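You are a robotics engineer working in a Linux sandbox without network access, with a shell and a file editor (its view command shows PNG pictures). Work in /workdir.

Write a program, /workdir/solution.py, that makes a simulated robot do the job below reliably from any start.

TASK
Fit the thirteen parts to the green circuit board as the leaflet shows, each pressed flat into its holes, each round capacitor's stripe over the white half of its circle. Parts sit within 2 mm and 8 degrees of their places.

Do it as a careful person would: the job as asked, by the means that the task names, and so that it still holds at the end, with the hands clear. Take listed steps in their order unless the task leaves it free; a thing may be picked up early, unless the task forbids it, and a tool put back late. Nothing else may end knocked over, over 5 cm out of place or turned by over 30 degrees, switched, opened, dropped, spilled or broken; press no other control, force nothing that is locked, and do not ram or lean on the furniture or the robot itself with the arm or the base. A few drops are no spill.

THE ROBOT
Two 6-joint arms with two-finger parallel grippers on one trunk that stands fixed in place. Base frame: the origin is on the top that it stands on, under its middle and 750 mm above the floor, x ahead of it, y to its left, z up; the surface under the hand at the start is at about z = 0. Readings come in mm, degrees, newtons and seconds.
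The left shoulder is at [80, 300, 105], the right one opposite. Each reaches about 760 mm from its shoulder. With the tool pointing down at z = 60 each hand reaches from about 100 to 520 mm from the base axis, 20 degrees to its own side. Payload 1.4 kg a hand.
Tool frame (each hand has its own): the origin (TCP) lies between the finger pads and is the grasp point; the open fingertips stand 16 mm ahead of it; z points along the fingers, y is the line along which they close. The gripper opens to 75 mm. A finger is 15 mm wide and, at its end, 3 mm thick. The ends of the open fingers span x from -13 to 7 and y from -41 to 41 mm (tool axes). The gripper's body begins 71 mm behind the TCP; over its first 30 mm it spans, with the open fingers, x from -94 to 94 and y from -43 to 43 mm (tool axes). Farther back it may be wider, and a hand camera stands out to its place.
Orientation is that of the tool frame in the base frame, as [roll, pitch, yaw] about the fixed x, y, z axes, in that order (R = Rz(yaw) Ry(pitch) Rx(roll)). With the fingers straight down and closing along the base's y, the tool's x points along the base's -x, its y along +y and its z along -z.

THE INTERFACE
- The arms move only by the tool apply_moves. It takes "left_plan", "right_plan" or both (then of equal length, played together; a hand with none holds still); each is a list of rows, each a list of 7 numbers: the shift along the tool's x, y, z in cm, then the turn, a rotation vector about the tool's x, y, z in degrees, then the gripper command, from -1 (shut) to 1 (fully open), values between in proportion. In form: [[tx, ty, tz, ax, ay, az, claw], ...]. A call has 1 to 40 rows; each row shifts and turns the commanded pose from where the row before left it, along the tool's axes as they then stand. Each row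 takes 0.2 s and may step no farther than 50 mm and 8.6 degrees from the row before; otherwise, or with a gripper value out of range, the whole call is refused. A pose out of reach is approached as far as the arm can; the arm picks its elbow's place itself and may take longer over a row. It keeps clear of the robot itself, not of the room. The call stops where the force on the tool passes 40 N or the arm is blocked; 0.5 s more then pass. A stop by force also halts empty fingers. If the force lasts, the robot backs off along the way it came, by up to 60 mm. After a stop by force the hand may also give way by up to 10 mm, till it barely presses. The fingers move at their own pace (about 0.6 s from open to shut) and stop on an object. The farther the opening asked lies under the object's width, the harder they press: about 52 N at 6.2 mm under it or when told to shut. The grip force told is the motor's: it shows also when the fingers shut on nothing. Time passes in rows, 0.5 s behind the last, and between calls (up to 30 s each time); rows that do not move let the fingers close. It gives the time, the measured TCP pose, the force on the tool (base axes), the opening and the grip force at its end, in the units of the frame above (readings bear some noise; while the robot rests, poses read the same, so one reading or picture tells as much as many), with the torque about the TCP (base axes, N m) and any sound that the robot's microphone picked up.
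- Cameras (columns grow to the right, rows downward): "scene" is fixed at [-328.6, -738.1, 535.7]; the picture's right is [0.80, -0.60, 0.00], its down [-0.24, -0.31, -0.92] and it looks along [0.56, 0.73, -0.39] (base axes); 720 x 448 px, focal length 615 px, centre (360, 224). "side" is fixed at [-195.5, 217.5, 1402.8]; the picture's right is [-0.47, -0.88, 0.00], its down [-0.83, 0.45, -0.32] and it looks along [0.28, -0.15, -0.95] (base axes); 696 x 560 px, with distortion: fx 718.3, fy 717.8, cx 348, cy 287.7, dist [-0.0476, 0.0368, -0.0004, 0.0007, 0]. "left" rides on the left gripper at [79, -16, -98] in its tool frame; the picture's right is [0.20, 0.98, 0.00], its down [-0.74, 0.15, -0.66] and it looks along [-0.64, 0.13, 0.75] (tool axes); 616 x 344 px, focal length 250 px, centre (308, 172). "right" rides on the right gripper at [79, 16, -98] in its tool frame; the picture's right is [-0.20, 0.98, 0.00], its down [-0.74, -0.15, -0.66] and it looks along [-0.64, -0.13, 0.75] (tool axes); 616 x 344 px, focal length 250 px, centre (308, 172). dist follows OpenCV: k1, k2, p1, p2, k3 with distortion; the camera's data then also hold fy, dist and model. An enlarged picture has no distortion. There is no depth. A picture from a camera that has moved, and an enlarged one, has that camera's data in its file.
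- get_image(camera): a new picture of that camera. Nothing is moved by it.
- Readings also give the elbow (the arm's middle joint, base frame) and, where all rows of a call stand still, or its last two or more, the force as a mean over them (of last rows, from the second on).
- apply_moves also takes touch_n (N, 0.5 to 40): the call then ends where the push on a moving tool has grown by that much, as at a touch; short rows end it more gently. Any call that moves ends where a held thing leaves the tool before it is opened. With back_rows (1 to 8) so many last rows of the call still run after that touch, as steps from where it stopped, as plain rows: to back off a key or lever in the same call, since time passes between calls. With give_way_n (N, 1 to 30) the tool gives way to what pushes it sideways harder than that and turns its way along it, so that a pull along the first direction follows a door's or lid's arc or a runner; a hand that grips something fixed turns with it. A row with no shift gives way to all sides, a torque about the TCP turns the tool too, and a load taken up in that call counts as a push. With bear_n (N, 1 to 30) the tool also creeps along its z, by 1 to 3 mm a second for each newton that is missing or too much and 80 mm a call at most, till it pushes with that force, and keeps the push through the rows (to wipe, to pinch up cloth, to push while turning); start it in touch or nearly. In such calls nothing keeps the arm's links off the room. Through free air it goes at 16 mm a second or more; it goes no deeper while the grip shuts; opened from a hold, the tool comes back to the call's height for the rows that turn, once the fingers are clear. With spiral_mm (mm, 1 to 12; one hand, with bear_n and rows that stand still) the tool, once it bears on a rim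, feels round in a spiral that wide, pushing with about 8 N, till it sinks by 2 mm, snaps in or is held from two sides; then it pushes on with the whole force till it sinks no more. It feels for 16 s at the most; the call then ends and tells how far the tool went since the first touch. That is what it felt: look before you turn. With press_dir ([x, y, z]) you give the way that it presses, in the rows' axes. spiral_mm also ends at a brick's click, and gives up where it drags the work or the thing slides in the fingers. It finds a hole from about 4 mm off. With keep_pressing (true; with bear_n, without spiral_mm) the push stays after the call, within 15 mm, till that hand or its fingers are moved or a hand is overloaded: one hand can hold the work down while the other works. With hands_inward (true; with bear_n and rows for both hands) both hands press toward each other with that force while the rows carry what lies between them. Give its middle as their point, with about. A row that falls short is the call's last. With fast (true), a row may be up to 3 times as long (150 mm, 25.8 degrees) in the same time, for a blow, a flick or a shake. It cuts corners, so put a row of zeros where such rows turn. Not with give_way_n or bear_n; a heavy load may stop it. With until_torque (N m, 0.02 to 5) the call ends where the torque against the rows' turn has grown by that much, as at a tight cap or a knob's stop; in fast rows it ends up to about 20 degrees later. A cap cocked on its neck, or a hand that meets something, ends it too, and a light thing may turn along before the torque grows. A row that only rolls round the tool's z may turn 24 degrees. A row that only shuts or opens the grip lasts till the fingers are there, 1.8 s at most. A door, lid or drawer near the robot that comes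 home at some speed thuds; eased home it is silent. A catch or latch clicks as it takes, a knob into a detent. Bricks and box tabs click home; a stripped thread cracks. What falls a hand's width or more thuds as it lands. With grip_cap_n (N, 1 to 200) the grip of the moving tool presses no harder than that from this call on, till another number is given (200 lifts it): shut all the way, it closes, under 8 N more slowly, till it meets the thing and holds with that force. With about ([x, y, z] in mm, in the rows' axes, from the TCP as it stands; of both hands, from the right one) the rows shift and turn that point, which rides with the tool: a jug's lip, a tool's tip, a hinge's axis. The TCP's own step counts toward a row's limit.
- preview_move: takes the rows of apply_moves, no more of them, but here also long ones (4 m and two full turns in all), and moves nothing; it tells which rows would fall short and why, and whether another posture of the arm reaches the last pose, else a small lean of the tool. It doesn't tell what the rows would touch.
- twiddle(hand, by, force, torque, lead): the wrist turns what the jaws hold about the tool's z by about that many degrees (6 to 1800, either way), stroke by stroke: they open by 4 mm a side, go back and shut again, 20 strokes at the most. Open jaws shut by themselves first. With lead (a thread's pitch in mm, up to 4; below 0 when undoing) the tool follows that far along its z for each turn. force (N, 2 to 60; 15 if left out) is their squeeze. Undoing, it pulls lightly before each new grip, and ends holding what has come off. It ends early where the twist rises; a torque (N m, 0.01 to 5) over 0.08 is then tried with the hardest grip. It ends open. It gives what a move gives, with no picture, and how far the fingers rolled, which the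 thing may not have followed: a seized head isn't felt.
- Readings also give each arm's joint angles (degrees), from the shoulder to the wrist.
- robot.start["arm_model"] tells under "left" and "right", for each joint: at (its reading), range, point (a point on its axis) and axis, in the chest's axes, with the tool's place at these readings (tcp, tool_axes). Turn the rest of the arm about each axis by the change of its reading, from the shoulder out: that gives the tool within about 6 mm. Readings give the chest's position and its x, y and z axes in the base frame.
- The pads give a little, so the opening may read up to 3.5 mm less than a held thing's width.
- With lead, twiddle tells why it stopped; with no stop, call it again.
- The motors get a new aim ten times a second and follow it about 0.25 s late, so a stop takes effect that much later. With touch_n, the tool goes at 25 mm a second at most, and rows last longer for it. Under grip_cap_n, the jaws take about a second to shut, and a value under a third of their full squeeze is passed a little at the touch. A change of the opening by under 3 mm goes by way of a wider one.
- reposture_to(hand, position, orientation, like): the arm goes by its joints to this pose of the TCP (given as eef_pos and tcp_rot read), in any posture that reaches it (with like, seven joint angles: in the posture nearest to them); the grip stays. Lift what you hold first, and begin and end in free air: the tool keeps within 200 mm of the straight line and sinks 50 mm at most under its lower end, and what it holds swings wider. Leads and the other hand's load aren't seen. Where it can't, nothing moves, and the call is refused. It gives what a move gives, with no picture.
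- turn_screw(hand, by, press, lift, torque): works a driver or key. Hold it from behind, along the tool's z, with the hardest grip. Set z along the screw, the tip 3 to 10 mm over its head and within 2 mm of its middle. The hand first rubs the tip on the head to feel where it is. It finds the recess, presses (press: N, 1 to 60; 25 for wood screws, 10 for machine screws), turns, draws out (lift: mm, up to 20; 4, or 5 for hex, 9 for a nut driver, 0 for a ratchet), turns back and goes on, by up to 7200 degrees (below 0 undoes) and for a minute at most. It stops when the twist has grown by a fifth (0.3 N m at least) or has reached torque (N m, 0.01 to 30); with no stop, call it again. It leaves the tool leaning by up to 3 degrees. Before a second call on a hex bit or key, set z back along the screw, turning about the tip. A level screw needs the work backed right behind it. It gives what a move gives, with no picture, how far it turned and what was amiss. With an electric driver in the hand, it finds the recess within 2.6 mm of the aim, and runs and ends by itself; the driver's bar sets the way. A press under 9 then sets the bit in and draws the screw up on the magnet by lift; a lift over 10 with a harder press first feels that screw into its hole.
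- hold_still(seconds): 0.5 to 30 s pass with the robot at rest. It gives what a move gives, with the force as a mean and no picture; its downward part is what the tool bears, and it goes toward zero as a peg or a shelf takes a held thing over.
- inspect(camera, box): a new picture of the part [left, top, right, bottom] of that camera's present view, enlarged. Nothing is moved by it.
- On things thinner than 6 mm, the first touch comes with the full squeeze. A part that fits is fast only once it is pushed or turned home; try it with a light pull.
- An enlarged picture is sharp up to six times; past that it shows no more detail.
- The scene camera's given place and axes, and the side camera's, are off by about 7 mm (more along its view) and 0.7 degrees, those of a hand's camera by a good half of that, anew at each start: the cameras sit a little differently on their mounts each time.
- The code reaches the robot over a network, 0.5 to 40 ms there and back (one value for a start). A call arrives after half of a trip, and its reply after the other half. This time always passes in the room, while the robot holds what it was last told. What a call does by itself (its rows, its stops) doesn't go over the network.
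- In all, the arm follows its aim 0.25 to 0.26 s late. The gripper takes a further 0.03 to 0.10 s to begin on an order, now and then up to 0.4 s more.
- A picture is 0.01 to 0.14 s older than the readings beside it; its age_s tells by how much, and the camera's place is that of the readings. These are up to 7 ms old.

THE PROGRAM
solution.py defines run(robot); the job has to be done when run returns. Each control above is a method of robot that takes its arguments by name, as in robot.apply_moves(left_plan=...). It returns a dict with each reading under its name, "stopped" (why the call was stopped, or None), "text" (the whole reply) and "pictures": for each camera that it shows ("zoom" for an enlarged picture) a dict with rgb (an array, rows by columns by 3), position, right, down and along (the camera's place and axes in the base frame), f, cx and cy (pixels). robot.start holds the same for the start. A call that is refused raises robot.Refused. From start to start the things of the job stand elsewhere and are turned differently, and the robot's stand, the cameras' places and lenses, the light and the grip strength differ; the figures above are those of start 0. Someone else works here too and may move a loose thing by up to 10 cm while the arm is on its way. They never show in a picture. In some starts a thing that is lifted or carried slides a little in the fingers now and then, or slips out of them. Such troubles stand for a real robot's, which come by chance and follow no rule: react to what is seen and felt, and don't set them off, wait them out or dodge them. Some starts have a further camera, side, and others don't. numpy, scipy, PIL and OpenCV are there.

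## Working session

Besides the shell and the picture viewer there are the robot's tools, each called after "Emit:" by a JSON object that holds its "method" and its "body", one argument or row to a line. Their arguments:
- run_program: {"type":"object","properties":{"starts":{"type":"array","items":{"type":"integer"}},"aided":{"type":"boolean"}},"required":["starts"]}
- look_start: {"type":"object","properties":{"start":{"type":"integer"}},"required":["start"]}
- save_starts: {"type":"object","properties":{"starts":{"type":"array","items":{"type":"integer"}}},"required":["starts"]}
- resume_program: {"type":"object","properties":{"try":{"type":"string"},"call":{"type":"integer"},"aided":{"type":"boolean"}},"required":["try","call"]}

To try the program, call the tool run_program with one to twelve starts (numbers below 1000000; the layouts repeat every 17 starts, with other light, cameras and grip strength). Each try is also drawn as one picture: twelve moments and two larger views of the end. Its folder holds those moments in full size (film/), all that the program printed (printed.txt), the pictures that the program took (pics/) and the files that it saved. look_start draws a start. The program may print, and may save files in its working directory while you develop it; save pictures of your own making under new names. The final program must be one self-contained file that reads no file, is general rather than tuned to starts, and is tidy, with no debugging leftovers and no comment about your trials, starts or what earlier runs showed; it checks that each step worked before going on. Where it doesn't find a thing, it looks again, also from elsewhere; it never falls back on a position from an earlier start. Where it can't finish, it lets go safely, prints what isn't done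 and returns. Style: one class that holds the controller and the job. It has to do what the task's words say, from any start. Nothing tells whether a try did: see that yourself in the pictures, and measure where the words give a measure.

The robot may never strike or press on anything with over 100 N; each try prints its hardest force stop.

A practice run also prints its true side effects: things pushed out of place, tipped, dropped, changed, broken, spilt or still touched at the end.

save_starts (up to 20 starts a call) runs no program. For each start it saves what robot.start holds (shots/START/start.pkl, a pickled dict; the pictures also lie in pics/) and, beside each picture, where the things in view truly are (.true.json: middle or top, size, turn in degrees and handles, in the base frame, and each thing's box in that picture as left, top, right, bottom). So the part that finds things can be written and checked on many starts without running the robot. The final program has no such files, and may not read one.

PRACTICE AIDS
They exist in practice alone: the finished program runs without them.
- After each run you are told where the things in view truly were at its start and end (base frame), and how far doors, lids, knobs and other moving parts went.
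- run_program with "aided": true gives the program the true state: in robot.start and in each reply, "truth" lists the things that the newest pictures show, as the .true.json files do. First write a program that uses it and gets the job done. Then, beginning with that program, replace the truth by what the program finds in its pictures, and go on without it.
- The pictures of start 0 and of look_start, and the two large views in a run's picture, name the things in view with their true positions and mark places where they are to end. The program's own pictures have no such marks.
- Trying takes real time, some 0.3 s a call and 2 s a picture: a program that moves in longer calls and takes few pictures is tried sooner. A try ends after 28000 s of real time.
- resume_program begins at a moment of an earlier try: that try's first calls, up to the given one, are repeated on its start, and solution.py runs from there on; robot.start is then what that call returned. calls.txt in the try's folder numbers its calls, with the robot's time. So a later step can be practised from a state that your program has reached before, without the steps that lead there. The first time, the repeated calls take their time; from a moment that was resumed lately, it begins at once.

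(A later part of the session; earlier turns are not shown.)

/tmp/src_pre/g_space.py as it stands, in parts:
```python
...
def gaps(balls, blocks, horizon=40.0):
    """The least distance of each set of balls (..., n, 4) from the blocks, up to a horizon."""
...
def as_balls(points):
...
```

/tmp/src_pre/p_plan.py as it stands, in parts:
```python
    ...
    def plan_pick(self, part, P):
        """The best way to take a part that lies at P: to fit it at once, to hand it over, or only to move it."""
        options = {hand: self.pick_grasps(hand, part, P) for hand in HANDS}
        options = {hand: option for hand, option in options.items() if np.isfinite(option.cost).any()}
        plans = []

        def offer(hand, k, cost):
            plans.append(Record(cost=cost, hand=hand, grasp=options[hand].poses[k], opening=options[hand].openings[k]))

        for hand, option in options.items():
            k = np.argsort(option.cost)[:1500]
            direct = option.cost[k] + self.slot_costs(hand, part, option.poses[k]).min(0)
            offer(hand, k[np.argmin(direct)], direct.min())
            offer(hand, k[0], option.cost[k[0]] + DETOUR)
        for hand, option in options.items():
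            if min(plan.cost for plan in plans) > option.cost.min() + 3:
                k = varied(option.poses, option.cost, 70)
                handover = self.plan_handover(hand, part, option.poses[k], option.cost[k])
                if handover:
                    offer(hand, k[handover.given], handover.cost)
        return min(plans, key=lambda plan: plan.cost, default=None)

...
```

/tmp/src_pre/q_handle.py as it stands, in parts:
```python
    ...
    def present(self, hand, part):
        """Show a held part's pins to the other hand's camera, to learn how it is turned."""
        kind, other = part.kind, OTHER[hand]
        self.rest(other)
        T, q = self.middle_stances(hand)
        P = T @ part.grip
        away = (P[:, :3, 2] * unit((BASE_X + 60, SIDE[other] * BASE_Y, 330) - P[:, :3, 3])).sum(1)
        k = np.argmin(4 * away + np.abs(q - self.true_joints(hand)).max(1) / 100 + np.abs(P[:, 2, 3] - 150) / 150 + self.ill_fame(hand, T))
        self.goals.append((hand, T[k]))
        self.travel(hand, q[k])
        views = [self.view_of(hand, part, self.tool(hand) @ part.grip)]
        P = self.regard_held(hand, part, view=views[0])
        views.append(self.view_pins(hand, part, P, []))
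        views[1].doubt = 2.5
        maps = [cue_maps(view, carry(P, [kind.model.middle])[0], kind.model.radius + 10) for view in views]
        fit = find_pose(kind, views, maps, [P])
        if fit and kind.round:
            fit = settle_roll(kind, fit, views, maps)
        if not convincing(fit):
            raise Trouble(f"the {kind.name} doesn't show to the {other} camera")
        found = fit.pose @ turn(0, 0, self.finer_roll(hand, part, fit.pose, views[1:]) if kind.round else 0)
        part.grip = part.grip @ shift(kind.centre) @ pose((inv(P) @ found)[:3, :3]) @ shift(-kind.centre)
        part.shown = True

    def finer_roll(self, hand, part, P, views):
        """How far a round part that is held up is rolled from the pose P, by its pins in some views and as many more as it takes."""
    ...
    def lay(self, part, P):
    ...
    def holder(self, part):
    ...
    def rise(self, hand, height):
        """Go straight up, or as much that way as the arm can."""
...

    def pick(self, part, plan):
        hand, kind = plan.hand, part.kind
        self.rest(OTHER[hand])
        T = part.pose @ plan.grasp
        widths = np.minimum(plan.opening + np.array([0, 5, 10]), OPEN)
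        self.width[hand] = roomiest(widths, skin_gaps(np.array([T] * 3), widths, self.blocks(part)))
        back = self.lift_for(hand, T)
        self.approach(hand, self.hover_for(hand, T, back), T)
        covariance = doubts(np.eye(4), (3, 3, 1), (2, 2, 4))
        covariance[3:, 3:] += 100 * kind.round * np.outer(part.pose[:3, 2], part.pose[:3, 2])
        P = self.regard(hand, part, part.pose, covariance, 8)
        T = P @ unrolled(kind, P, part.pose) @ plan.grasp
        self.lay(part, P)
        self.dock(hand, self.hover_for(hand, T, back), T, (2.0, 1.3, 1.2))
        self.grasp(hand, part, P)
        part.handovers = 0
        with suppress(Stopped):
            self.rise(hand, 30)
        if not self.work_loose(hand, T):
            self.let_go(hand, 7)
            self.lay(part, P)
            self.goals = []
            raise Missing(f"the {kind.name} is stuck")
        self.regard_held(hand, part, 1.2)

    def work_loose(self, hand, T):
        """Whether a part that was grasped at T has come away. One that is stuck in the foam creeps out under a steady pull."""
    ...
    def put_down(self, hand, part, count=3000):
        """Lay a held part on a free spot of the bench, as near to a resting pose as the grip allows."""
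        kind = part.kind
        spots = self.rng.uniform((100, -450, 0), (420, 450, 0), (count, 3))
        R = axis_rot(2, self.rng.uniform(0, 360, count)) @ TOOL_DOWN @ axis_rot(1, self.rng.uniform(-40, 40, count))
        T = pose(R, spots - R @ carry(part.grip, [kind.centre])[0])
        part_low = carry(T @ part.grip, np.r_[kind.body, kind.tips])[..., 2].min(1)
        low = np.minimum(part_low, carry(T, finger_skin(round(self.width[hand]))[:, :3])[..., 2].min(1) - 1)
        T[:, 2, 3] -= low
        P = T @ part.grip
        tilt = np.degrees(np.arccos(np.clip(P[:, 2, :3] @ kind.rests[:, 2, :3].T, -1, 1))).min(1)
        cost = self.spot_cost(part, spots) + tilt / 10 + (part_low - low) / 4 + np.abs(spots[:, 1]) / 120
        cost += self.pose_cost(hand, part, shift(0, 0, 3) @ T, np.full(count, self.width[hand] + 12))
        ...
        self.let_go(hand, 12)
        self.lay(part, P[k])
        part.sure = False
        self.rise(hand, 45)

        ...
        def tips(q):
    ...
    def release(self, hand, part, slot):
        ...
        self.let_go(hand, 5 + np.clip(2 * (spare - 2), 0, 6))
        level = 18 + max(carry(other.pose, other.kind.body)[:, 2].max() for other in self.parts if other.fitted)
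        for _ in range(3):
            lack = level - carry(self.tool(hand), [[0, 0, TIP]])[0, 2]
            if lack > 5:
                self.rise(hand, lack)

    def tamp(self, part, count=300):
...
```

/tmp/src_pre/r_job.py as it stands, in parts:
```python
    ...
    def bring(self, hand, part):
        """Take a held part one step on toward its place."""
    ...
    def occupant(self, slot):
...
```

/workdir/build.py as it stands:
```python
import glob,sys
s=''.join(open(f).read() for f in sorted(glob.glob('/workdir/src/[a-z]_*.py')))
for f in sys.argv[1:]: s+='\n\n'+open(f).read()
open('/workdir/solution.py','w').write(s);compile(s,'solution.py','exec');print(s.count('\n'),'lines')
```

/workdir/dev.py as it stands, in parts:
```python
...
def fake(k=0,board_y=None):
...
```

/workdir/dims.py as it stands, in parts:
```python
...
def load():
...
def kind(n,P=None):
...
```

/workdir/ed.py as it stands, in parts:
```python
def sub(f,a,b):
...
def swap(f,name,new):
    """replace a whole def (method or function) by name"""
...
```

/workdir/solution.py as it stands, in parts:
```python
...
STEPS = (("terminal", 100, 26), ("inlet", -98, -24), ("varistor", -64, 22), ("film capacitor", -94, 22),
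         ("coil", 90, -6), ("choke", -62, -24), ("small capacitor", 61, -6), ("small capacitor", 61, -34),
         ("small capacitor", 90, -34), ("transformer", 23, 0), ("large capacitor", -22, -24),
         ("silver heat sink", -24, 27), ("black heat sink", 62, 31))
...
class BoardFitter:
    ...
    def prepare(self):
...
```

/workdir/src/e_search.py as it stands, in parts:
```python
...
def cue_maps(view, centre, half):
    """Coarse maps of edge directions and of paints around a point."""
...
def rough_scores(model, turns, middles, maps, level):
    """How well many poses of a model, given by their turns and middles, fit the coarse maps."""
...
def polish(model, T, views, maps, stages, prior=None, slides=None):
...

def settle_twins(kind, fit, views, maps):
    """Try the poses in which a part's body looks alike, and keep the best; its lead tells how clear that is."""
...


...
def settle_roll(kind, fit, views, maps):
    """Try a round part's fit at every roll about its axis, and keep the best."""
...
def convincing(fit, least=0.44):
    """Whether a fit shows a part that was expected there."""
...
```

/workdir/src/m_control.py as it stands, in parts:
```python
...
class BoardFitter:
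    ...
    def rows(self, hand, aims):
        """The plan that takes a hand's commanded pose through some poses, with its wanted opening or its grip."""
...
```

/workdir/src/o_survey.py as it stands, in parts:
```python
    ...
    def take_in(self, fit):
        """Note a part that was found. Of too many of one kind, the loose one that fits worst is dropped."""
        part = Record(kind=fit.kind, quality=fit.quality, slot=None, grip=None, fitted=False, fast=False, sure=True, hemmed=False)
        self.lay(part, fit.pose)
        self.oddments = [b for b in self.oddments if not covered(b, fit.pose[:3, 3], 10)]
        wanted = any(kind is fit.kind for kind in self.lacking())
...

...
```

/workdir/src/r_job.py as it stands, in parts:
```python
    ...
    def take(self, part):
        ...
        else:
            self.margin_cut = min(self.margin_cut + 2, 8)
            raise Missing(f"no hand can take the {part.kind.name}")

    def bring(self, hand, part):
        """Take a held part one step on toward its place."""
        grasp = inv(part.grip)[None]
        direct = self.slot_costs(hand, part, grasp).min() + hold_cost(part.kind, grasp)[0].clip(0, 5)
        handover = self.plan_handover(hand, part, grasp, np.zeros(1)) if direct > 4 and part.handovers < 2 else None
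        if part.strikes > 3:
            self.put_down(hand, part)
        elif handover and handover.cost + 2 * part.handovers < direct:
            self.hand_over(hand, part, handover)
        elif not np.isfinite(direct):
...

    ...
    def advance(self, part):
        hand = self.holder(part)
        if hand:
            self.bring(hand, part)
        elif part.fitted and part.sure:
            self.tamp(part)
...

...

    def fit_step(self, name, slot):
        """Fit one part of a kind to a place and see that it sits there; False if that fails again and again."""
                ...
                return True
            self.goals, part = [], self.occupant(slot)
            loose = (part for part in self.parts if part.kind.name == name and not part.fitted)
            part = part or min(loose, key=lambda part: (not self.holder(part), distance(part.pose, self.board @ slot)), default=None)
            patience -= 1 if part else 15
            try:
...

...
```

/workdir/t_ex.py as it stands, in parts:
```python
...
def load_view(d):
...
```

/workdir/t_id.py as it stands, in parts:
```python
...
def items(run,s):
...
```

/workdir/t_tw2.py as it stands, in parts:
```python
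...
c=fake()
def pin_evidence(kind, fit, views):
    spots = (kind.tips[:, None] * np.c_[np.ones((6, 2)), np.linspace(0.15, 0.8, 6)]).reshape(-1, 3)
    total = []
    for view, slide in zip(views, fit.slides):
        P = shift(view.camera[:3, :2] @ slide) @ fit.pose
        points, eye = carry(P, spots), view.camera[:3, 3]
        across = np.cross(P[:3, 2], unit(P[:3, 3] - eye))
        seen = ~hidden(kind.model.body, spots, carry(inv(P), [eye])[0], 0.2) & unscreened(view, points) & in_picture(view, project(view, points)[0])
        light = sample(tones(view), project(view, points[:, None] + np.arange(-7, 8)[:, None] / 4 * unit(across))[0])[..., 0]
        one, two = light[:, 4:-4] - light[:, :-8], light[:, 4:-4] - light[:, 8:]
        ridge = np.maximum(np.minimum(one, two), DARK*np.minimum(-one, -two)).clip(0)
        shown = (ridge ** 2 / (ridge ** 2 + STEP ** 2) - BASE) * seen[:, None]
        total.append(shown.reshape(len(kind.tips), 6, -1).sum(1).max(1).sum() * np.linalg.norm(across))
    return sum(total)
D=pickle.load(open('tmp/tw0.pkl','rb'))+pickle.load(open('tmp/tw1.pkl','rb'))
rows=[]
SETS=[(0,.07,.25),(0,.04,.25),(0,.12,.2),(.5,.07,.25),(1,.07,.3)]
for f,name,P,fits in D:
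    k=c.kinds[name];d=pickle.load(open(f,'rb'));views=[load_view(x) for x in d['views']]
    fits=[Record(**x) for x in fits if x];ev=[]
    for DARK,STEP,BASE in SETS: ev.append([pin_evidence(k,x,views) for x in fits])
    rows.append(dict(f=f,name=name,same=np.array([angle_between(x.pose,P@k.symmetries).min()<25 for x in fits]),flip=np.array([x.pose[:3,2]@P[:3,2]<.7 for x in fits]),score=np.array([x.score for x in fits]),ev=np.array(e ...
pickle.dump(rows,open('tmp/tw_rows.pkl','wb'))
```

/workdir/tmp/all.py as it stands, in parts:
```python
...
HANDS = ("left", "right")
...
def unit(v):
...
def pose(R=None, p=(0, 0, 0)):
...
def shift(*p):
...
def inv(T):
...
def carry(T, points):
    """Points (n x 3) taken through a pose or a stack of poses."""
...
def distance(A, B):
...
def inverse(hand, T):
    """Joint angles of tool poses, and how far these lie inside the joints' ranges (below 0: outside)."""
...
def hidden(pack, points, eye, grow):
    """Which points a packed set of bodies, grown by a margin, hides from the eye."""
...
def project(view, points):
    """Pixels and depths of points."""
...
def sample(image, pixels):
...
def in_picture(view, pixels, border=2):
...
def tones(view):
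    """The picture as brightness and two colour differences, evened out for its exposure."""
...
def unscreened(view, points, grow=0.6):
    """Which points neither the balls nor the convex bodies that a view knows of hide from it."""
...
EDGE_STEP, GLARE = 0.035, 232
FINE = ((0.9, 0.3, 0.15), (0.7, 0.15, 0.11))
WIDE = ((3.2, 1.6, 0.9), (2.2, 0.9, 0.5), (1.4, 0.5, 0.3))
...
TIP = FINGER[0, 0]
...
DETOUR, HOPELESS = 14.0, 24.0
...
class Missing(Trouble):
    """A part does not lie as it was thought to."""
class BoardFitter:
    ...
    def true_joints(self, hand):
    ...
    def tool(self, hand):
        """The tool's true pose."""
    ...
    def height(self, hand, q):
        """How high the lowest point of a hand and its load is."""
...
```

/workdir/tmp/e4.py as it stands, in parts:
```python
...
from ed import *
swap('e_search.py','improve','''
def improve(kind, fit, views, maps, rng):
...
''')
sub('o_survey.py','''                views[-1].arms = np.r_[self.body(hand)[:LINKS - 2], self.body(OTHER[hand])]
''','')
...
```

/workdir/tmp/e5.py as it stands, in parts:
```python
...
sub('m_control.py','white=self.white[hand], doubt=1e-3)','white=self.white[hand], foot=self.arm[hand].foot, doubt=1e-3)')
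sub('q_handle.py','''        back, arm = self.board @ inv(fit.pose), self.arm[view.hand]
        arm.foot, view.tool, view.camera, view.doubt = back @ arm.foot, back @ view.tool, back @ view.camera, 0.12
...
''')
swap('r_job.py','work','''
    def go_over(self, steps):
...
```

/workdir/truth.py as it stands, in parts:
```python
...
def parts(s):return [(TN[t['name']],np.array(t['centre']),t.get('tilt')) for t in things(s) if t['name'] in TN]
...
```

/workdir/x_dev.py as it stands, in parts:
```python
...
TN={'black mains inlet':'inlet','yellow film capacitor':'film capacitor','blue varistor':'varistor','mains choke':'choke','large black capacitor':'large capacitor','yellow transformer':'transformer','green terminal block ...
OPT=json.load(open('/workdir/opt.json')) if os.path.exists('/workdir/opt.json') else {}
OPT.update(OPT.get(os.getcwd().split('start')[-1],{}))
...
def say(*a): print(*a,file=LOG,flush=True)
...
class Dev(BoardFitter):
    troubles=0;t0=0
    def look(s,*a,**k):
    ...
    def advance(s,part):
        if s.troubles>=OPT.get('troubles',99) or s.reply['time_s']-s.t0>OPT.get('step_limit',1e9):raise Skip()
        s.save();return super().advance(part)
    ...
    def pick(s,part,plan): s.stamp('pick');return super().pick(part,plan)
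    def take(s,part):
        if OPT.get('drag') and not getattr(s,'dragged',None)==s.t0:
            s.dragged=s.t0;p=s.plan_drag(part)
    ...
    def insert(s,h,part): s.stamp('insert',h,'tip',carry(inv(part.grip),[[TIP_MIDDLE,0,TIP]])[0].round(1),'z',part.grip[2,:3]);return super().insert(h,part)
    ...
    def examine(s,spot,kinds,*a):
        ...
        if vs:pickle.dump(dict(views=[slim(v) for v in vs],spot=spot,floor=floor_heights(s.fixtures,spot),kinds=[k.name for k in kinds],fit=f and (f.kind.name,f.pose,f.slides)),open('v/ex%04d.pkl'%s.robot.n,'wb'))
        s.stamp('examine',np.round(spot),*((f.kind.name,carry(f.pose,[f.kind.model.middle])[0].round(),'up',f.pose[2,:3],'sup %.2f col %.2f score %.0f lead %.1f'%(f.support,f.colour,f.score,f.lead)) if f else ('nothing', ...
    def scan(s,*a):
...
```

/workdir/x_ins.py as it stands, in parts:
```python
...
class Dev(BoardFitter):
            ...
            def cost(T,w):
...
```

View /tmp/a.png

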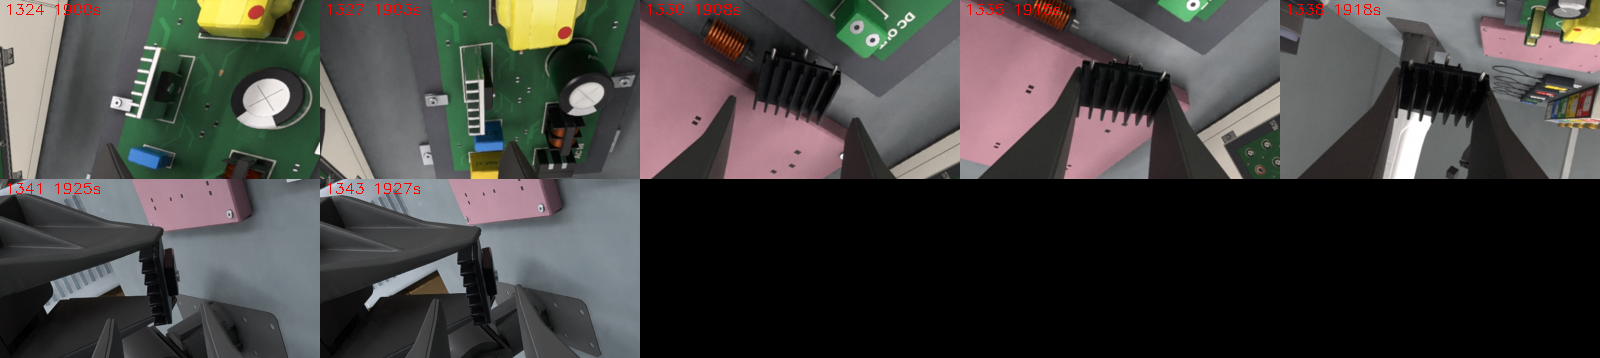

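```bash
cd /workdir; export OMP_NUM_THREADS=1; cat > /tmp/e1.py <<'E'
import sys;sys.path.insert(0,'/workdir')
from ed import *
swap('e_search.py','settle_twins','''
def pin_evidence(kind, fit, views):
    """How much the views speak for pins, as thin bright lines, where a fit leaves them in sight."""
    spots = (kind.tips[:, None] * np.c_[np.ones((6, 2)), np.linspace(0.15, 0.8, 6)]).reshape(-1, 3)
    total = 0.0
    for view, slide in zip(views, fit.slides):
        P, eye = shift(view.camera[:3, :2] @ slide) @ fit.pose, view.camera[:3, 3]
        points, across = carry(P, spots), np.cross(P[:3, 2], unit(P[:3, 3] - eye))
        seen = ~hidden(kind.model.body, spots, carry(inv(P), [eye])[0], 0.2)
        seen &= unscreened(view, points) & in_picture(view, project(view, points)[0])
        light = sample(tones(view), project(view, points[:, None] + np.arange(-7, 8)[:, None] / 4 * unit(across))[0])[..., 0]
        ridge = (light[:, 4:-4] - np.maximum(light[:, :-8], light[:, 8:])).clip(0)
        shown = (ridge ** 2 / (ridge ** 2 + 2 * EDGE_STEP ** 2) - 0.25) * seen[:, None]
        total += shown.reshape(len(kind.tips), 6, -1).sum(1).max(1).sum() * np.linalg.norm(across)
    return total


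def settle_twins(kind, fit, views, maps):
    """Try the poses in which a part's body looks alike, and keep the one that fits best, its pins above all."""
    model = kind.model
    poses = fit.pose @ kind.twins
    if kind.round:
        scores = rough_scores(model, poses[:, :3, :3], carry(poses, [model.middle])[:, 0], maps, 1).reshape(2, -1)
        peaks = (scores >= np.roll(scores, 1, 1)) & (scores >= np.roll(scores, -1, 1))
        poses = poses.reshape(2, -1, 4, 4)[np.arange(2)[:, None], np.argsort(np.where(peaks, -scores, 1e9))[:, :3]].reshape(-1, 4, 4)
    fits = [fit] + [polish(model, T, views, maps, WIDE[2:] + FINE[:1], slides=fit.slides) for T in poses]
    best = max(filter(None, fits), key=lambda twin: twin.score + 3 * pin_evidence(kind, twin, views))
    return polish(model, best.pose, views, maps, FINE, slides=best.slides)
''')
sub('q_handle.py','''            fit = settle_roll(kind, fit, views, maps)
        if not convincing(fit):
            return None
''','''            fit = settle_roll(kind, fit, views, maps)
        elif fit:
            twin = settle_twins(kind, fit, views, maps)
            if convincing(twin) and twin.pose[2, 2] < 0 and pin_evidence(kind, twin, views) > 8:
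                fit = twin
        if not convincing(fit):
            return None
''')
E
python3 /tmp/e1.py; sed -i "s/score %.0f lead %.1f'%(f.support,f.colour,f.score,f.lead))/score %.0f pins %.1f'%(f.support,f.colour,f.score,pin_evidence(f.kind,f,vs)))/" x_dev.py; grep -c "pins %.1f" x_dev.py
cat > t_me.py <<'E'
from dev import *
from t_ex import load_view
import time
c=fake();rows={}
fs=sorted(glob.glob('runs/034*/v/me*.pkl')+glob.glob('runs/035*/v/me*.pkl'));t0=time.time()
for f in fs[int(sys.argv[1])::2]:
    d=pickle.load(open(f,'rb'));k=c.kinds[d['kind']]
    if k.striped or d['fit'] is None or len(d['views'])<1:continue
    views=[load_view(x) for x in d['views']];ctr=carry(d['seat'],[k.model.middle])[0];maps=[cue_maps(v,ctr,k.model.radius+8) for v in views]
    fit=polish(k.model,d['seat']@d['fit'],views,maps,FINE,None,np.zeros((len(views),2)))
    if not fit:continue
    tw=settle_twins(k,fit,views,maps)
    if tw and tw.pose[2,2]<0: rows.setdefault(k.name,[]).append(round(pin_evidence(k,tw,views),1))
    else: rows.setdefault(k.name,[]).append(None)
for n,r in rows.items():print(n,len(r),sorted([float(x) for x in r if x is not None]))
print(time.time()-t0)
E
python3 t_me.py 0 > /tmp/o0 & python3 t_me.py 1; wait; cat /tmp/o0; sed -n 95,257p src/m_control.py
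```

```text
1
inlet 14 []
film capacitor 11 []
choke 11 []
transformer 10 []
silver heat sink 11 []
terminal 12 [2.2]
varistor 11 []
coil 15 []
black heat sink 12 []
16.663701057434082
terminal 14 []
varistor 11 []
coil 14 []
black heat sink 11 []
inlet 12 []
film capacitor 12 []
choke 12 []
transformer 13 []
silver heat sink 13 []
17.844008684158325
    def solve(self, hand, T):
        """True joint angles for tool poses, and the room that their readings have within the joints' ranges."""
        q, room = inverse(hand, inv(self.arm[hand].foot) @ T)
        motor = q - self.arm[hand].joints[0]
        return q, np.minimum(room + 3, np.minimum(motor - JOINT_LOW, JOINT_HIGH - motor).min(-1))

    # ------------------------------------------------------------ pictures

    def look(self, hand, target=None, span=None):
        """A view from a hand's camera; with a target, enlarged to show so many mm around it from top to bottom."""
        if target is None:
            picture = self.call("get_image", camera=hand)["pictures"][hand]
        else:
            whole = self.lens(hand, self.tool(hand))
            pixel, depth = project(whole, np.asarray(target, float))
            size = np.array(whole.rgb.shape[1::-1])
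            half = size / 2 * np.clip(span * whole.f / depth / size[1], 1 / 6, 1)
            middle = np.clip(pixel + 0.5, half, size - half)
            picture = self.call("inspect", camera=hand, box=np.r_[middle - half, middle + half].round(2).tolist())["pictures"]["zoom"]
        axes = rot(rotvec(np.stack([picture[name] for name in ("right", "down", "along")], 1)))
        q = inverse(hand, pose(axes @ camera_mount(hand)[:3, :3].T, self.reply[hand + "_eef_pos"]))[0]
        view = Record(rgb=picture["rgb"], f=picture["f"], centre=np.array([picture["cx"], picture["cy"]]) - 0.5, tones=None,
                      hand=hand, q=q, trail=q - self.aimed_joints(hand), white=self.white[hand], foot=self.arm[hand].foot, doubt=1e-3)
        view.tool = self.tool_at(hand, q + self.joint_errors(hand, q, view.trail))
        view.camera = view.tool @ self.arm[hand].mount
        view.screens = [self.fingers(hand, view.tool), self.fingers(OTHER[hand], self.tool(OTHER[hand]))]
        view.balls = np.r_[self.body(hand)[:LINKS - 2], self.shadow(OTHER[hand], self.true_joints(OTHER[hand]))]
        return view

    def fingers(self, hand, T):
        return T, finger_screen(round(self.opening(hand)))

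    def shadow(self, hand, q):
        """Balls that cover an arm but for its fingers."""
        return arm_balls(hand, self.arm[hand].foot, q, hand_balls(hand))

    def lens(self, hand, T):
        """The frame of a hand camera's whole picture at a tool pose."""
        picture = self.robot.start["pictures"][hand]
        return Record(rgb=picture["rgb"], f=picture["f"], centre=np.array([picture["cx"], picture["cy"]]) - 0.5,
                      camera=T @ self.arm[hand].mount)

    def shown(self, hand, T, points, border=12):
        """Which points a hand's camera shows, clear of its own fingers, from each of many tool poses."""
        view = self.lens(hand, np.eye(4))
        local = carry(inv(T), points)
        pixels, depth = project(view, local)
        shown = in_picture(view, pixels, border) & (depth > 50)
        shown[shown] = ~hidden(finger_screen(round(self.width[hand])), local[shown], view.camera[:3, 3], 3.0)
        return shown

    def viewpoints(self, hand, points, near, far, steep, count=3000, margin=18.0, axes=np.eye(3)):
        """Free postures from which a hand's camera shows most of some points, and the camera's places there.

        It looks from a range of distances, and from a range of angles over the x-y plane of some axes.
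        """
        target = np.mean(points, axis=0)
        rise = np.degrees(np.arcsin(self.rng.uniform(*np.sin(np.radians(steep)), count)))
        around, roll = axis_rot(2, self.rng.uniform(0, 360, (2, count)))
        facing = axes @ around @ axis_rot(1, 90 + rise) @ roll
        askance = rot(self.rng.uniform(-1, 1, (count, 3)) * (20, 25, 0))
        eyes = target - facing[:, :, 2] * self.rng.uniform(near, far, (count, 1))
        T = pose(facing @ askance, eyes) @ inv(self.arm[hand].mount)
        q, room = self.solve(hand, T)
        k = np.flatnonzero(room > 6)
        k = k[self.shown(hand, T[k], points).mean(1) > 0.8]
        k = k[self.height(hand, q[k]) > CRUISE + 5]
        k = k[self.clearance(hand, q[k]) > margin]
        return q[k], eyes[k]

    # ------------------------------------------------------------ room

    def tool_balls(self, hand):
        balls = [finger_balls(self.width[hand]), hand_balls(hand)]
        part = self.held[hand]
        if part:
            balls.append(place_balls(part.grip, part.kind.balls))
        return np.concatenate(balls)

    def body(self, hand, q=None):
        return arm_balls(hand, self.arm[hand].foot, self.true_joints(hand) if q is None else q, self.tool_balls(hand))

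    def blocks(self, without=None):
        """All obstacles. The margins round the things at the back are cut for a part that can't be had otherwise."""
        walls = [Record(pose=b.pose, half=b.half - self.margin_cut, round=False) for b in self.walls]
        return self.fixed + self.fixtures + walls + self.oddments + [p.block for p in self.parts if p.block and p is not without]

    @staticmethod
    def room_around(balls, blocks, other):
        """How far an arm's balls stay from blocks, from the arm itself and from other balls."""
        itself = ball_gaps(balls[..., :3, :], balls[..., LINKS:, :]) + 10
        other = other + (np.arange(other.shape[-2]) < LINKS)[:, None] * (0, 0, 0, 20)
        return np.minimum(np.minimum(gaps(balls[..., 3:, :], blocks), itself), ball_gaps(balls, other))

    def guard_room(self, hand, q):
        return guard_gap(self.motor_joints(hand, q))

    def clearance(self, hand, q):
        return np.minimum(self.room_around(self.body(hand, q), self.blocks(), self.body(OTHER[hand])), self.guard_room(hand, q) + 4)

    def height(self, hand, q):
        """How high the lowest point of a hand and its load is."""
        balls = place_balls(self.tool_at(hand, q), self.tool_balls(hand))
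        return (balls[..., 2] - balls[..., 3]).min(-1)

    def route(self, hand, start, goal, margin=14.0):
        """Corners of a free path between true joint angles, or None."""
        tests = [(measure, np.minimum(measure(hand, np.array([start, goal])) - 1.5, least), least)
                 for measure, least in ((self.height, CRUISE), (self.clearance, margin))]

        def free(way):
            path = np.r_[[start], joint_path(hand, [start, *way], 0.4)]
            T = forward(hand, path)
            near = np.stack([distance(T, T[k]) + 2 * angle_between(T, T[k]) for k in (0, -1)], 1)
            return all((measure(hand, path) >= np.minimum((ends + 0.12 * near).min(1), least)).all() for measure, ends, least in tests)

        if free([goal]):
            return [goal]
        ends = forward(hand, np.array([start, goal]))
        for spread in (0.3, 0.6, 1.0, 1.6):
            lifts = self.rng.normal(size=(50, 1, 3)) * 40 + self.rng.normal(size=(50, 2, 3)) * 20 + (-20, 0, 70)
            pairs, room = inverse(hand, pose(None, spread * lifts) @ ends @ shift(0, 0, -30 * spread))
            pairs = pairs[room.min(1) > -60].clip(JOINT_LOW + 6, JOINT_HIGH - 6)
            middles = (start + goal) / 2 + spread * (self.rng.normal(size=(50, 1, 6)) * (12, 15, 15, 25, 20, 25) + (0, -12, 0, -10, 0, 0))
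            middles = middles.clip(JOINT_LOW + 6, JOINT_HIGH - 6)
            ways = [*pairs, *middles, *(np.array([a, m[0], b]) for (a, b), m in zip(pairs, middles))]
            for way in sorted(ways, key=lambda way: np.abs(np.diff([start, *way, goal], axis=0)).max(1).sum()):
                if self.clearance(hand, way).min() > tests[1][1].min() and free([*way, goal]):
                    return [*way, goal]
        return None

    # ------------------------------------------------------------ moves

    def rows(self, hand, aims):
        """The plan that takes a hand's commanded pose through some poses, with its wanted opening or its grip."""
        claw = -1.0 if self.held[hand] else float(np.clip(2 * self.width[hand] / OPEN - 1, -1, 1))
        poses = np.concatenate([[self.aim[hand]], aims])
        steps = untwist(inv(poses[:-1]) @ poses[1:]) / [10, 10, 10, 1, 1, 1]
        return {hand + "_plan": [row + [claw] for row in steps.tolist()]}

    def permitted(self, hand, commands):
        """How many of some closely spaced joint commands the robot's own guard lets pass."""
        picks = np.unique(np.linspace(0, len(commands) - 1, 40).round().astype(int))
        text = self.call("preview_move", **self.rows(hand, forward(hand, commands[picks])))["text"]
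        short = re.search(r"fall short: rows? (\d+)", text)
        return picks[int(short[1]) - 1] if short else len(commands)

    def follow(self, hand, commands):
        """Lead the joints' commands through these values."""
        path = joint_path(hand, [self.aimed_joints(hand), *commands])
        for some in np.split(path, range(40, len(path), 40)):
            start, aims = self.joints(hand), forward(hand, some)
            self.reply = self.call("apply_moves", **self.rows(hand, aims))
            self.aim[hand] = aims[-1]
            self.calls[hand] += 1
            self.listen(hand, [start, *some])
            if self.reply["stopped"] or "out of reach" in self.reply["text"]:
                reason = "was stopped" if self.reply["stopped"] else "fell short"
                self.aim[hand] = self.reading(hand)
                self.resume(hand)
                self.check_hold(hand)
                raise Stopped(f"the {hand} arm {reason}")
```

```bash
cd /workdir; sed -n 1,12p src/m_control.py; sed -n 285,399p src/m_control.py
```

```text
# ---------------------------------------------------------------- the controller and the job

REST = np.array([-55.0, -3.0, 96.0, 74.0, 90.0, 0.0])
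SHOULDER = np.array([0.0, 1, 0, 0, 0, 0])
PUSHES, PULLS = (5.0, 14.0, 23.0), (32.0, 26.0, 20.0)
DETOUR, HOPELESS = 14.0, 24.0
CRUISE = 52.0


class Trouble(Exception):
    def travel(self, hand, goal, onward=()):
        """Go through free air to true joint angles, provided that the arm may go on from there to some tool poses."""
        self.resume(hand, after=10)
        self.arm[hand] = arm_model(hand, self.arm[hand].errors)
        start = self.true_joints(hand)
        for margin in (14.0, 26.0, 40.0):
            way = self.route(hand, start, goal, margin)
            if way is None:
                break
            way = np.array([start, *way])
            leads = usual_lead(hand, way[1:], np.diff(way, axis=0))
            path = joint_path(hand, [self.aimed_joints(hand), *(self.motor_joints(hand, way[1:], -leads) + leads)])
            further = [self.motor_joints(hand, self.solve(hand, T)[0]) for T in onward]
            whole = np.r_[path, joint_path(hand, [path[-1], path[-1], *further])]
            passed = self.permitted(hand, whole)
            if passed == len(whole):
                return self.run_along(hand, np.r_[[self.aimed_joints(hand)], path])
            if passed >= len(path) - 1:
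                break
        self.resume(hand, after=1)
        raise NoWay(f"no free way for the {hand} arm")

    def run_along(self, hand, path):
        """Follow a path of joint commands and ease in at its end; if something is in the way, go back."""
        try:
            self.follow(hand, np.r_[path[1:-1], path[-2] + (path[-1] - path[-2]) * np.array([[0.7], [0.93], [1.0]])])
        except Missing:
            raise
        except Trouble as trouble:
            reached = np.argmin(np.abs(path - self.joints(hand)).max(1))
            self.follow(hand, path[:max(reached, 1)][::-1])
            self.resume(hand)
            raise NoWay(trouble) from None

    def approach(self, hand, hover, T):
        """Travel to a hover from which the tool is to go on to T. Should the step fail, such poses are avoided."""
        self.goals.append((hand, T))
        self.travel(hand, self.solve(hand, hover)[0], [T])

    def tour(self, hand, postures):
        """Go to each of some postures that has a free way, the nearest first, and yield there."""
        todo = list(postures)
        if todo:
            self.rest(OTHER[hand])
        while todo:
            try:
                self.travel(hand, todo.pop(np.argmin(np.abs(todo - self.true_joints(hand)).max(1))))
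            except NoWay:
                continue
            yield

    def is_out(self, hand):
        return np.abs(self.true_joints(hand) - REST).max() > 6

    def rest(self, hand):
        """Bring an arm to its rest; if it finds no way, the other one makes room."""
        if self.is_out(hand):
            try:
                self.travel(hand, REST)
            except NoWay:
                for each in filter(self.is_out, (OTHER[hand], hand)):
                    self.travel(each, REST)

    def straight(self, hand, T, stride):
        """Commands that take the tool straight to a true pose, each joint's leading by its friction."""
        start = self.tool(hand)
        count = int(max(distance(start, T), 2 * angle_between(start, T)) / stride) + 2
        q, room = self.solve(hand, blend(start, T, np.sin(np.pi / 2 * np.linspace(0, 1, count + 1)[1:] ** 1.2)))
        if room.min() < -2:
            raise Trouble(f"the {hand} arm can't reach that far")
        lead = usual_lead(hand, q[-1], (q[-1] - self.true_joints(hand)) / 0.3)
        return self.motor_joints(hand, np.r_[q, q[-1:]], -lead) + lead

    def glide(self, hand, T, stride=10.0, bias=0.0):
        self.follow(hand, self.straight(hand, T, stride) + bias)

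    def strain(self, hand, q, lead):
        """Let the joints' commands run ahead of true joint angles, at which the tool is held up, by a lead."""
        goal = self.motor_joints(hand, q, -lead) + lead
        self.follow(hand, np.linspace(self.aimed_joints(hand), goal, 5)[[1, 2, 3, 4, 4]])

    def relax(self, hand):
        self.follow(hand, [self.joints(hand)])

    def lift_for(self, hand, T):
        """The shortest way up from a tool pose that leaves the fingers well clear of all things."""
        lifts = way_up(T) * np.arange(16, 70, 3)[:, None]
        hovers = pose(None, lifts) @ T
        clear = np.minimum(skin_gaps(hovers, self.width[hand], self.blocks()), 11)
        return lifts[np.argmax(clear + 3 * np.minimum(self.solve(hand, hovers)[1] - 2, 0))]

    def hover_for(self, hand, T, back):
        """A pose, back from T by a vector and a little askew, from which every joint has some way to go to T."""
        hovers = shift(back) @ T @ twist(self.rng.uniform(-1, 1, (200, 6)) * (1.0, 1.0, 1.0, 3.0, 3.0, 3.0))
        q, room = self.solve(hand, hovers)
        way = np.abs(q - self.solve(hand, T)[0]) / (0.7, 1.5, 1.5, 1.5, 1.5, 1.5)
        return hovers[np.argmax(np.minimum(way, 1.2).min(1) + 0.1 * np.minimum(way, 1).sum(1) + np.minimum(room - 3, 0))]

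    def joint_miss(self, hand, T):
        return np.clip(self.solve(hand, T)[0] - self.true_joints(hand), -1.2, 1.2)

    def dock(self, hand, hover, T, tolerance):
        """Come by a hover to a pose, anew until the fingertips lie within a tolerance along the tool's axes."""
        bias = 0.0
        for attempt in range(5):
            self.glide(hand, hover)
            self.glide(hand, T, 6.0, bias)
            miss = carry(inv(T) @ self.tool(hand), [[0, 0, TIP]])[0] - (0, 0, TIP)
            if (np.abs(miss) < np.multiply(tolerance, 1 + 0.3 * attempt)).all():
                return
            if np.linalg.norm(miss) > 7 - attempt:
                break
            bias = np.clip(bias + 0.7 * self.joint_miss(hand, T), -1.5, 1.5)
        self.glide(hand, hover)
        raise Blocked(f"the {hand} fingers did not get to their place")
```

```bash
cd /workdir; export OMP_NUM_THREADS=1; cat > t_264.py <<'E'
from dev import *
from t_282 import view
c=fake();R='runs/043_start264'
import json
for n in (1330,1335,1338,1341,1343,1347,1352,1358,1361):
    fs=glob.glob(f'{R}/pics/{n}_zoom.json')
    if not fs: continue
    for h in HANDS:
        v=view(n,h,R);q,room=inverse(h,v.tool)
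        if room>-5:print(n,h,v.tool[:3,3],'z',v.tool[:3,2],q)
E
python3 t_264.py; ls runs/043_start264/pics | awk -F_ '$1>=1340 && $1<=1362' | grep json | tr '\n' ' '; awk '$2>1918 && $2<1952' runs/043_start264/calls.txt | cut -c1-40 | tr '\n' ';'; ls runs/043_start264; grep -n "STEPS" -A4 src/f_board.py | head -12
```

```text
1330 left [306.16 -95.64  57.72] z [-0.06 -0.15 -0.99] [55.92 55.96 36.97 81.65 82.11 -6.58]
1330 right [306.74 -95.19  57.62] z [-0.06 -0.15 -0.99] [34.87 21.86 94.   72.14 95.27 74.68]
1335 left [306.31 -92.48  58.85] z [ 0.01 -0.17 -0.99] [56.88 49.18 48.82 73.49 84.88 -8.8 ]
1335 right [306.91 -92.05  58.78] z [ 0.01 -0.17 -0.99] [36.67 19.38 96.4  69.92 98.14 79.72]
1338 left [199.62 130.58 130.55] z [-0.31 -0.76 -0.58] [ 20.31 -14.73 124.05  73.1   35.33 -82.79]
1341 right [188.09  66.33 162.5 ] z [ 0.25  0.84 -0.49] [ 79.42 -17.96 139.48  -2.14  95.12 -88.43]
1343 right [189.68  89.45 151.19] z [ 0.23  0.83 -0.51] [ 79.31 -11.27 135.98  -4.04  93.9  -87.45]
1352 right [188.25  71.21 157.79] z [ 0.2   0.83 -0.52] [ 77.93 -16.44 137.48   0.34  91.32 -88.57]
1361 left [309.26 -32.62  71.62] z [-0.03  0.04 -1.  ] [ 47.83  30.29  78.08  74.48  90.   118.91]
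1361 right [308.52 -32.52  71.65] z [-0.03  0.04 -1.  ] [ 50.6   27.86  81.57  70.15  87.18 -43.89]
1341_zoom.json 1343_zoom.json 1352_zoom.json 1359_zoom.json 1361_zoom.json 1271 1918.4 s apply_moves;1272 1918.4 s inspect;1273 1918.5 s preview_move;1274 1925.5 s apply_moves;1275 1925.5 s inspect;1276 1927.3 s apply_moves;1277 1927.3 s inspect;1278 1928.5 s apply_moves;1279 1930.4 s apply_moves;1280 1931.9 s apply_moves;1281 1933.8 s apply_moves;1282 1935.0 s apply_moves;1283 1935.7 s apply_moves;1284 1936.8 s apply_moves;1285 1938.9 s apply_moves;1286 1938.9 s inspect;1287 1939.7 s reposture_to;1288 1939.7 s preview_move;1289 1945.5 s apply_moves;1290 1945.5 s preview_move;1291 1949.2 s apply_moves;1292 1949.2 s inspect;1293 1951.5 s apply_moves;1294 1951.5 s inspect;calls.txt
film
film.png
pics
printed.txt
solution.py
6:STEPS = (("terminal", 100, 26), ("inlet", -98, -24), ("varistor", -64, 22), ("film capacitor", -94, 22),
7-         ("coil", 90, -6), ("choke", -62, -24), ("small capacitor", 61, -6), ("small capacitor", 61, -34),
8-         ("small capacitor", 90, -34), ("transformer", 23, 0), ("large capacitor", -22, -24),
9-         ("silver heat sink", -24, 27), ("black heat sink", 62, 31))
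10-BOARD_HALF, BOARD_HEIGHT = (108.0, 48.0), 22.0
--
26:    for name, u, v in STEPS:
27-        size, places = KINDS[name][:2]
28-        if name == "coil":
29-            own = [arc(CIRCLES[name])]
30-        elif name in CIRCLES:
```

```bash
cd /workdir; export OMP_NUM_THREADS=1; cat > /tmp/e2.py <<'E'
import sys;sys.path.insert(0,'/workdir')
from ed import *
sub('o_survey.py','''        part = Record(kind=fit.kind, quality=fit.quality, slot=None, grip=None, fitted=False, fast=False, sure=True, hemmed=False)
''','''        part = Record(kind=fit.kind, quality=fit.quality, slot=None, grip=None, fitted=False, fast=False, sure=True,
                      hemmed=False, in_way=False)
''')
sub('p_plan.py','option.cost[k[0]] + DETOUR)','option.cost[k[0]] + DETOUR * (not part.in_way))')
sub('r_job.py','''            self.margin_cut = min(self.margin_cut + 2, 8)
            raise Missing(f"no hand can take the {part.kind.name}")
''','''            self.margin_cut = min(self.margin_cut + 2, 8)
            if not part.in_way:
                self.mark_neighbour(part)
            raise Missing(f"no hand can take the {part.kind.name}")

    def mark_neighbour(self, part):
        """Mark one of the loose parts that lie close by another, to be laid elsewhere."""
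        body = as_balls(carry(part.pose, part.kind.body))
        near = [other for other in self.loose() if other is not part and gaps(body, [other.block], 60.0) < 45]
        if near:
            min(near, key=lambda other: gaps(body, [other.block], 60.0) + self.rng.uniform(0, 20)).in_way = True
''')
sub('r_job.py','''        if hand:
            self.bring(hand, part)
''','''        if hand and (part.in_way or part.strikes > 3):
            self.put_down(hand, part)
        elif hand:
            self.bring(hand, part)
''')
sub('r_job.py','''        if part.strikes > 3:
            self.put_down(hand, part)
        elif handover and''','''        if handover and''')
sub('r_job.py','''    def fit_step(self, name, slot):''','''    def next_part(self, name, slot):
        """The part to work on for a place: the one in it, else a held one, one that is in the way, or the nearest of its kind."""
        def rank(part):
            return not self.holder(part), not part.in_way, distance(part.pose, self.board @ slot)

        loose = (part for part in self.parts if not part.fitted and (part.in_way or part.kind.name == name))
        return self.occupant(slot) or min(loose, key=rank, default=None)

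    def fit_step(self, name, slot):''')
sub('r_job.py','''            self.goals, part = [], self.occupant(slot)
            loose = (part for part in self.parts if part.kind.name == name and not part.fitted)
            part = part or min(loose, key=lambda part: (not self.holder(part), distance(part.pose, self.board @ slot)), default=None)
''','''            self.goals, part = [], self.next_part(name, slot)
''')
sub('q_handle.py','''        self.lay(part, P[k])
        part.sure = False
''','''        self.lay(part, P[k])
        part.sure = part.in_way = False
''')
sub('q_handle.py','''        level = 18 + max(carry(other.pose, other.kind.body)[:, 2].max() for other in self.parts if other.fitted)
        for _ in range(3):
            lack = level - carry(self.tool(hand), [[0, 0, TIP]])[0, 2]
            if lack > 5:
                self.rise(hand, lack)
''','''        self.rise_over(hand, np.inf)
''')
sub('q_handle.py','''    def pick(self, part, plan):''','''    def rise_over(self, hand, radius):
        """Go up until the fingers and their load are well above the fitted parts within a radius."""
        near = [part for part in self.parts if part.fitted and distance(part.pose, self.tool(hand)) < radius]
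        level = 16 + max((carry(part.pose, part.kind.body)[:, 2].max() for part in near), default=-np.inf)
        for _ in range(3):
            lack = level - self.height(hand, self.true_joints(hand))
            if lack > 5:
                self.rise(hand, lack)

    def pick(self, part, plan):''')
sub('q_handle.py','''            raise Missing(f"the {kind.name} is stuck")
''','''            raise Missing(f"the {kind.name} is stuck")
        with suppress(Stopped):
            self.rise_over(hand, 90)
''')
E
python3 /tmp/e2.py; grep -n "def finger_balls" -A10 src/g_space.py; grep -n "def as_balls" -A3 src/*.py;  grep -n "def find_board" -A22 src/n_calibrate.py; awk '$2>750 && $2<792' runs/043_start264/calls.txt | cut -c1-40 | tr '\n' ';'; grep -n "def withdraw" -A10 src/*.py
```

```text
63:def finger_balls(width):
64-    """A few balls that cover the fingers."""
65-    cover = ((0, 1, 11, 8), (-7, 2, 0, 14), (-6, 5, -18, 15), (-26, 5, -20, 14), (-8, 10, -44, 19), (-38, 10, -44, 21), (-74, 12, -58, 21))
66-    return np.array([(x, side * (width / 2 + y), z, r) for side in (-1, 1) for x, y, z, r in cover])
67-
68-
69-@lru_cache(maxsize=None)
70-def hand_balls(hand):
71-    """Balls that cover the gripper's body, its camera and the wrist, in the tool frame."""
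72-    camera = camera_mount(hand)[:3, 3] + (6, 0, -5)
73-    balls = [(x, y, -80, 20) for x in (-76, -44, -11) for y in (-26, 0, 26)]
src/g_space.py:32:def as_balls(points):
src/g_space.py-33-    return np.concatenate([points, np.zeros_like(points[..., :1])], -1)
src/g_space.py-34-
src/g_space.py-35-
26:    def find_board(self):
27-        for y in (150, 400, -150, 0, 280, -350, 550):
28-            hand = "left" if y > 0 else "right"
29-            q, eyes = self.viewpoints(hand, corners(60, 150, 0.0) + (270, y, 0), 260, 360, (55, 90), 6000)
30-            if len(q):
31-                self.rest(OTHER[hand])
32-                self.travel(hand, q[np.argmax(eyes[:, 2])])
33-                if any(self.sight_board(hand, guess, 45) for guess in board_candidates(self.look(hand))):
34-                    return self.learn_errors()
35-        raise Trouble("the board was not found")
36-
37-    def calibrate(self, hand, count=20):
38-        """Look at the board from many different postures."""
39-        self.rest(OTHER[hand])
40-        points = carry(self.board, [(u, v, 0) for _, u, v in STEPS])
41-        q = self.viewpoints(hand, points, 150, 520, (28, 90), 16000, 24.0)[0]
42-        spaced, apart, todo = q / (15, 20, 25, 30, 30, 45), np.full(len(q), 1e9), []
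43-        for _ in range(min(count, len(q))):
44-            k = np.argmax(apart)
45-            apart = np.minimum(apart, np.linalg.norm(spaced - spaced[k], axis=1))
46-            todo.append(q[k])
47-        for _ in self.tour(hand, todo):
48-            seen = sum(s.hand == hand for s in self.sightings)
584 750.7 s reposture_to;585 750.8 s preview_move;586 752.3 s apply_moves;587 752.3 s inspect;588 752.3 s preview_move;589 754.6 s apply_moves;590 754.6 s inspect;591 754.8 s preview_move;592 760.1 s apply_moves;593 760.6 s preview_move;594 764.3 s apply_moves;595 764.3 s get_image;596 764.3 s preview_move;597 768.0 s apply_moves;598 768.0 s preview_move;599 771.4 s apply_moves;600 771.4 s get_image;601 771.4 s preview_move;602 773.1 s apply_moves;603 773.1 s get_image;604 773.1 s preview_move;605 780.6 s apply_moves;606 780.6 s get_image;607 780.7 s preview_move;608 783.2 s apply_moves;609 783.2 s get_image;610 783.8 s preview_move;611 786.3 s apply_moves;612 786.3 s inspect;613 786.3 s preview_move;614 789.4 s apply_moves;615 789.4 s inspect;src/n_calibrate.py:4:    def withdraw(self):
src/n_calibrate.py-5-        """Bring both hands back from where they start."""
src/n_calibrate.py-6-        for hand in HANDS:
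src/n_calibrate.py-7-            self.resume(hand)
src/n_calibrate.py-8-            back = inverse(hand, pose(TOOL_DOWN, [250, self.reading(hand)[1, 3], 140]))[0]
src/n_calibrate.py-9-            self.follow(hand, [back])
src/n_calibrate.py-10-            self.rest(hand)
src/n_calibrate.py-11-
src/n_calibrate.py-12-    def sight_board(self, hand, guess, reach):
src/n_calibrate.py-13-        """Look at the board and keep what that tells; False if it doesn't show."""
src/n_calibrate.py-14-        view = self.look(hand, guess[:3, 3], 150 + reach)
```

```bash
cd /workdir; export OMP_NUM_THREADS=1; python3 - <<'E'
s=open('x_dev.py').read()
s=s.replace("""    def take(s,part):
""","""    def prepare(s):
        super().prepare()
        for name,u,v in STEPS[:OPT.get('have',0)]:
            p=Record(kind=s.kinds[name],quality=1,slot=shift(u,v,0),seat=shift(u,v,0),grip=None,fitted=True,fast=True,sure=True,hemmed=False,in_way=False);s.lay(p,s.board@p.slot);s.parts.append(p)
    def mark_neighbour(s,part):
        super().mark_neighbour(part);say('   MARKED',[p.kind.name for p in s.parts if p.in_way])
    def rise_over(s,h,r):
        z=s.tool(h)[2,3];super().rise_over(h,r);say('     rise_over',r,'%.0f'%(s.tool(h)[2,3]-z))
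    def take(s,part):
        if OPT.get('hem') and not getattr(s,'hemd',None)==s.t0:
            s.hemd=s.t0;min((p for p in s.loose() if p is not part),key=lambda p:distance(p.pose,part.pose)).in_way=True;raise Missing('forced hem')
""",1)
open('x_dev.py','w').write(s)
import json
json.dump({"troubles":16,"step_limit":700,"limit":4500,"282":{"only":["black heat sink"],"hem":True},"264":{"have":4,"only":["coil"]},"247":{"only":["terminal"],"hem":True}},open('opt.json','w'))
E
python3 build.py x_dev.py; python3 -c "
import ast;ast.parse(open('solution.py').read())"
```

```text
3155 lines
```

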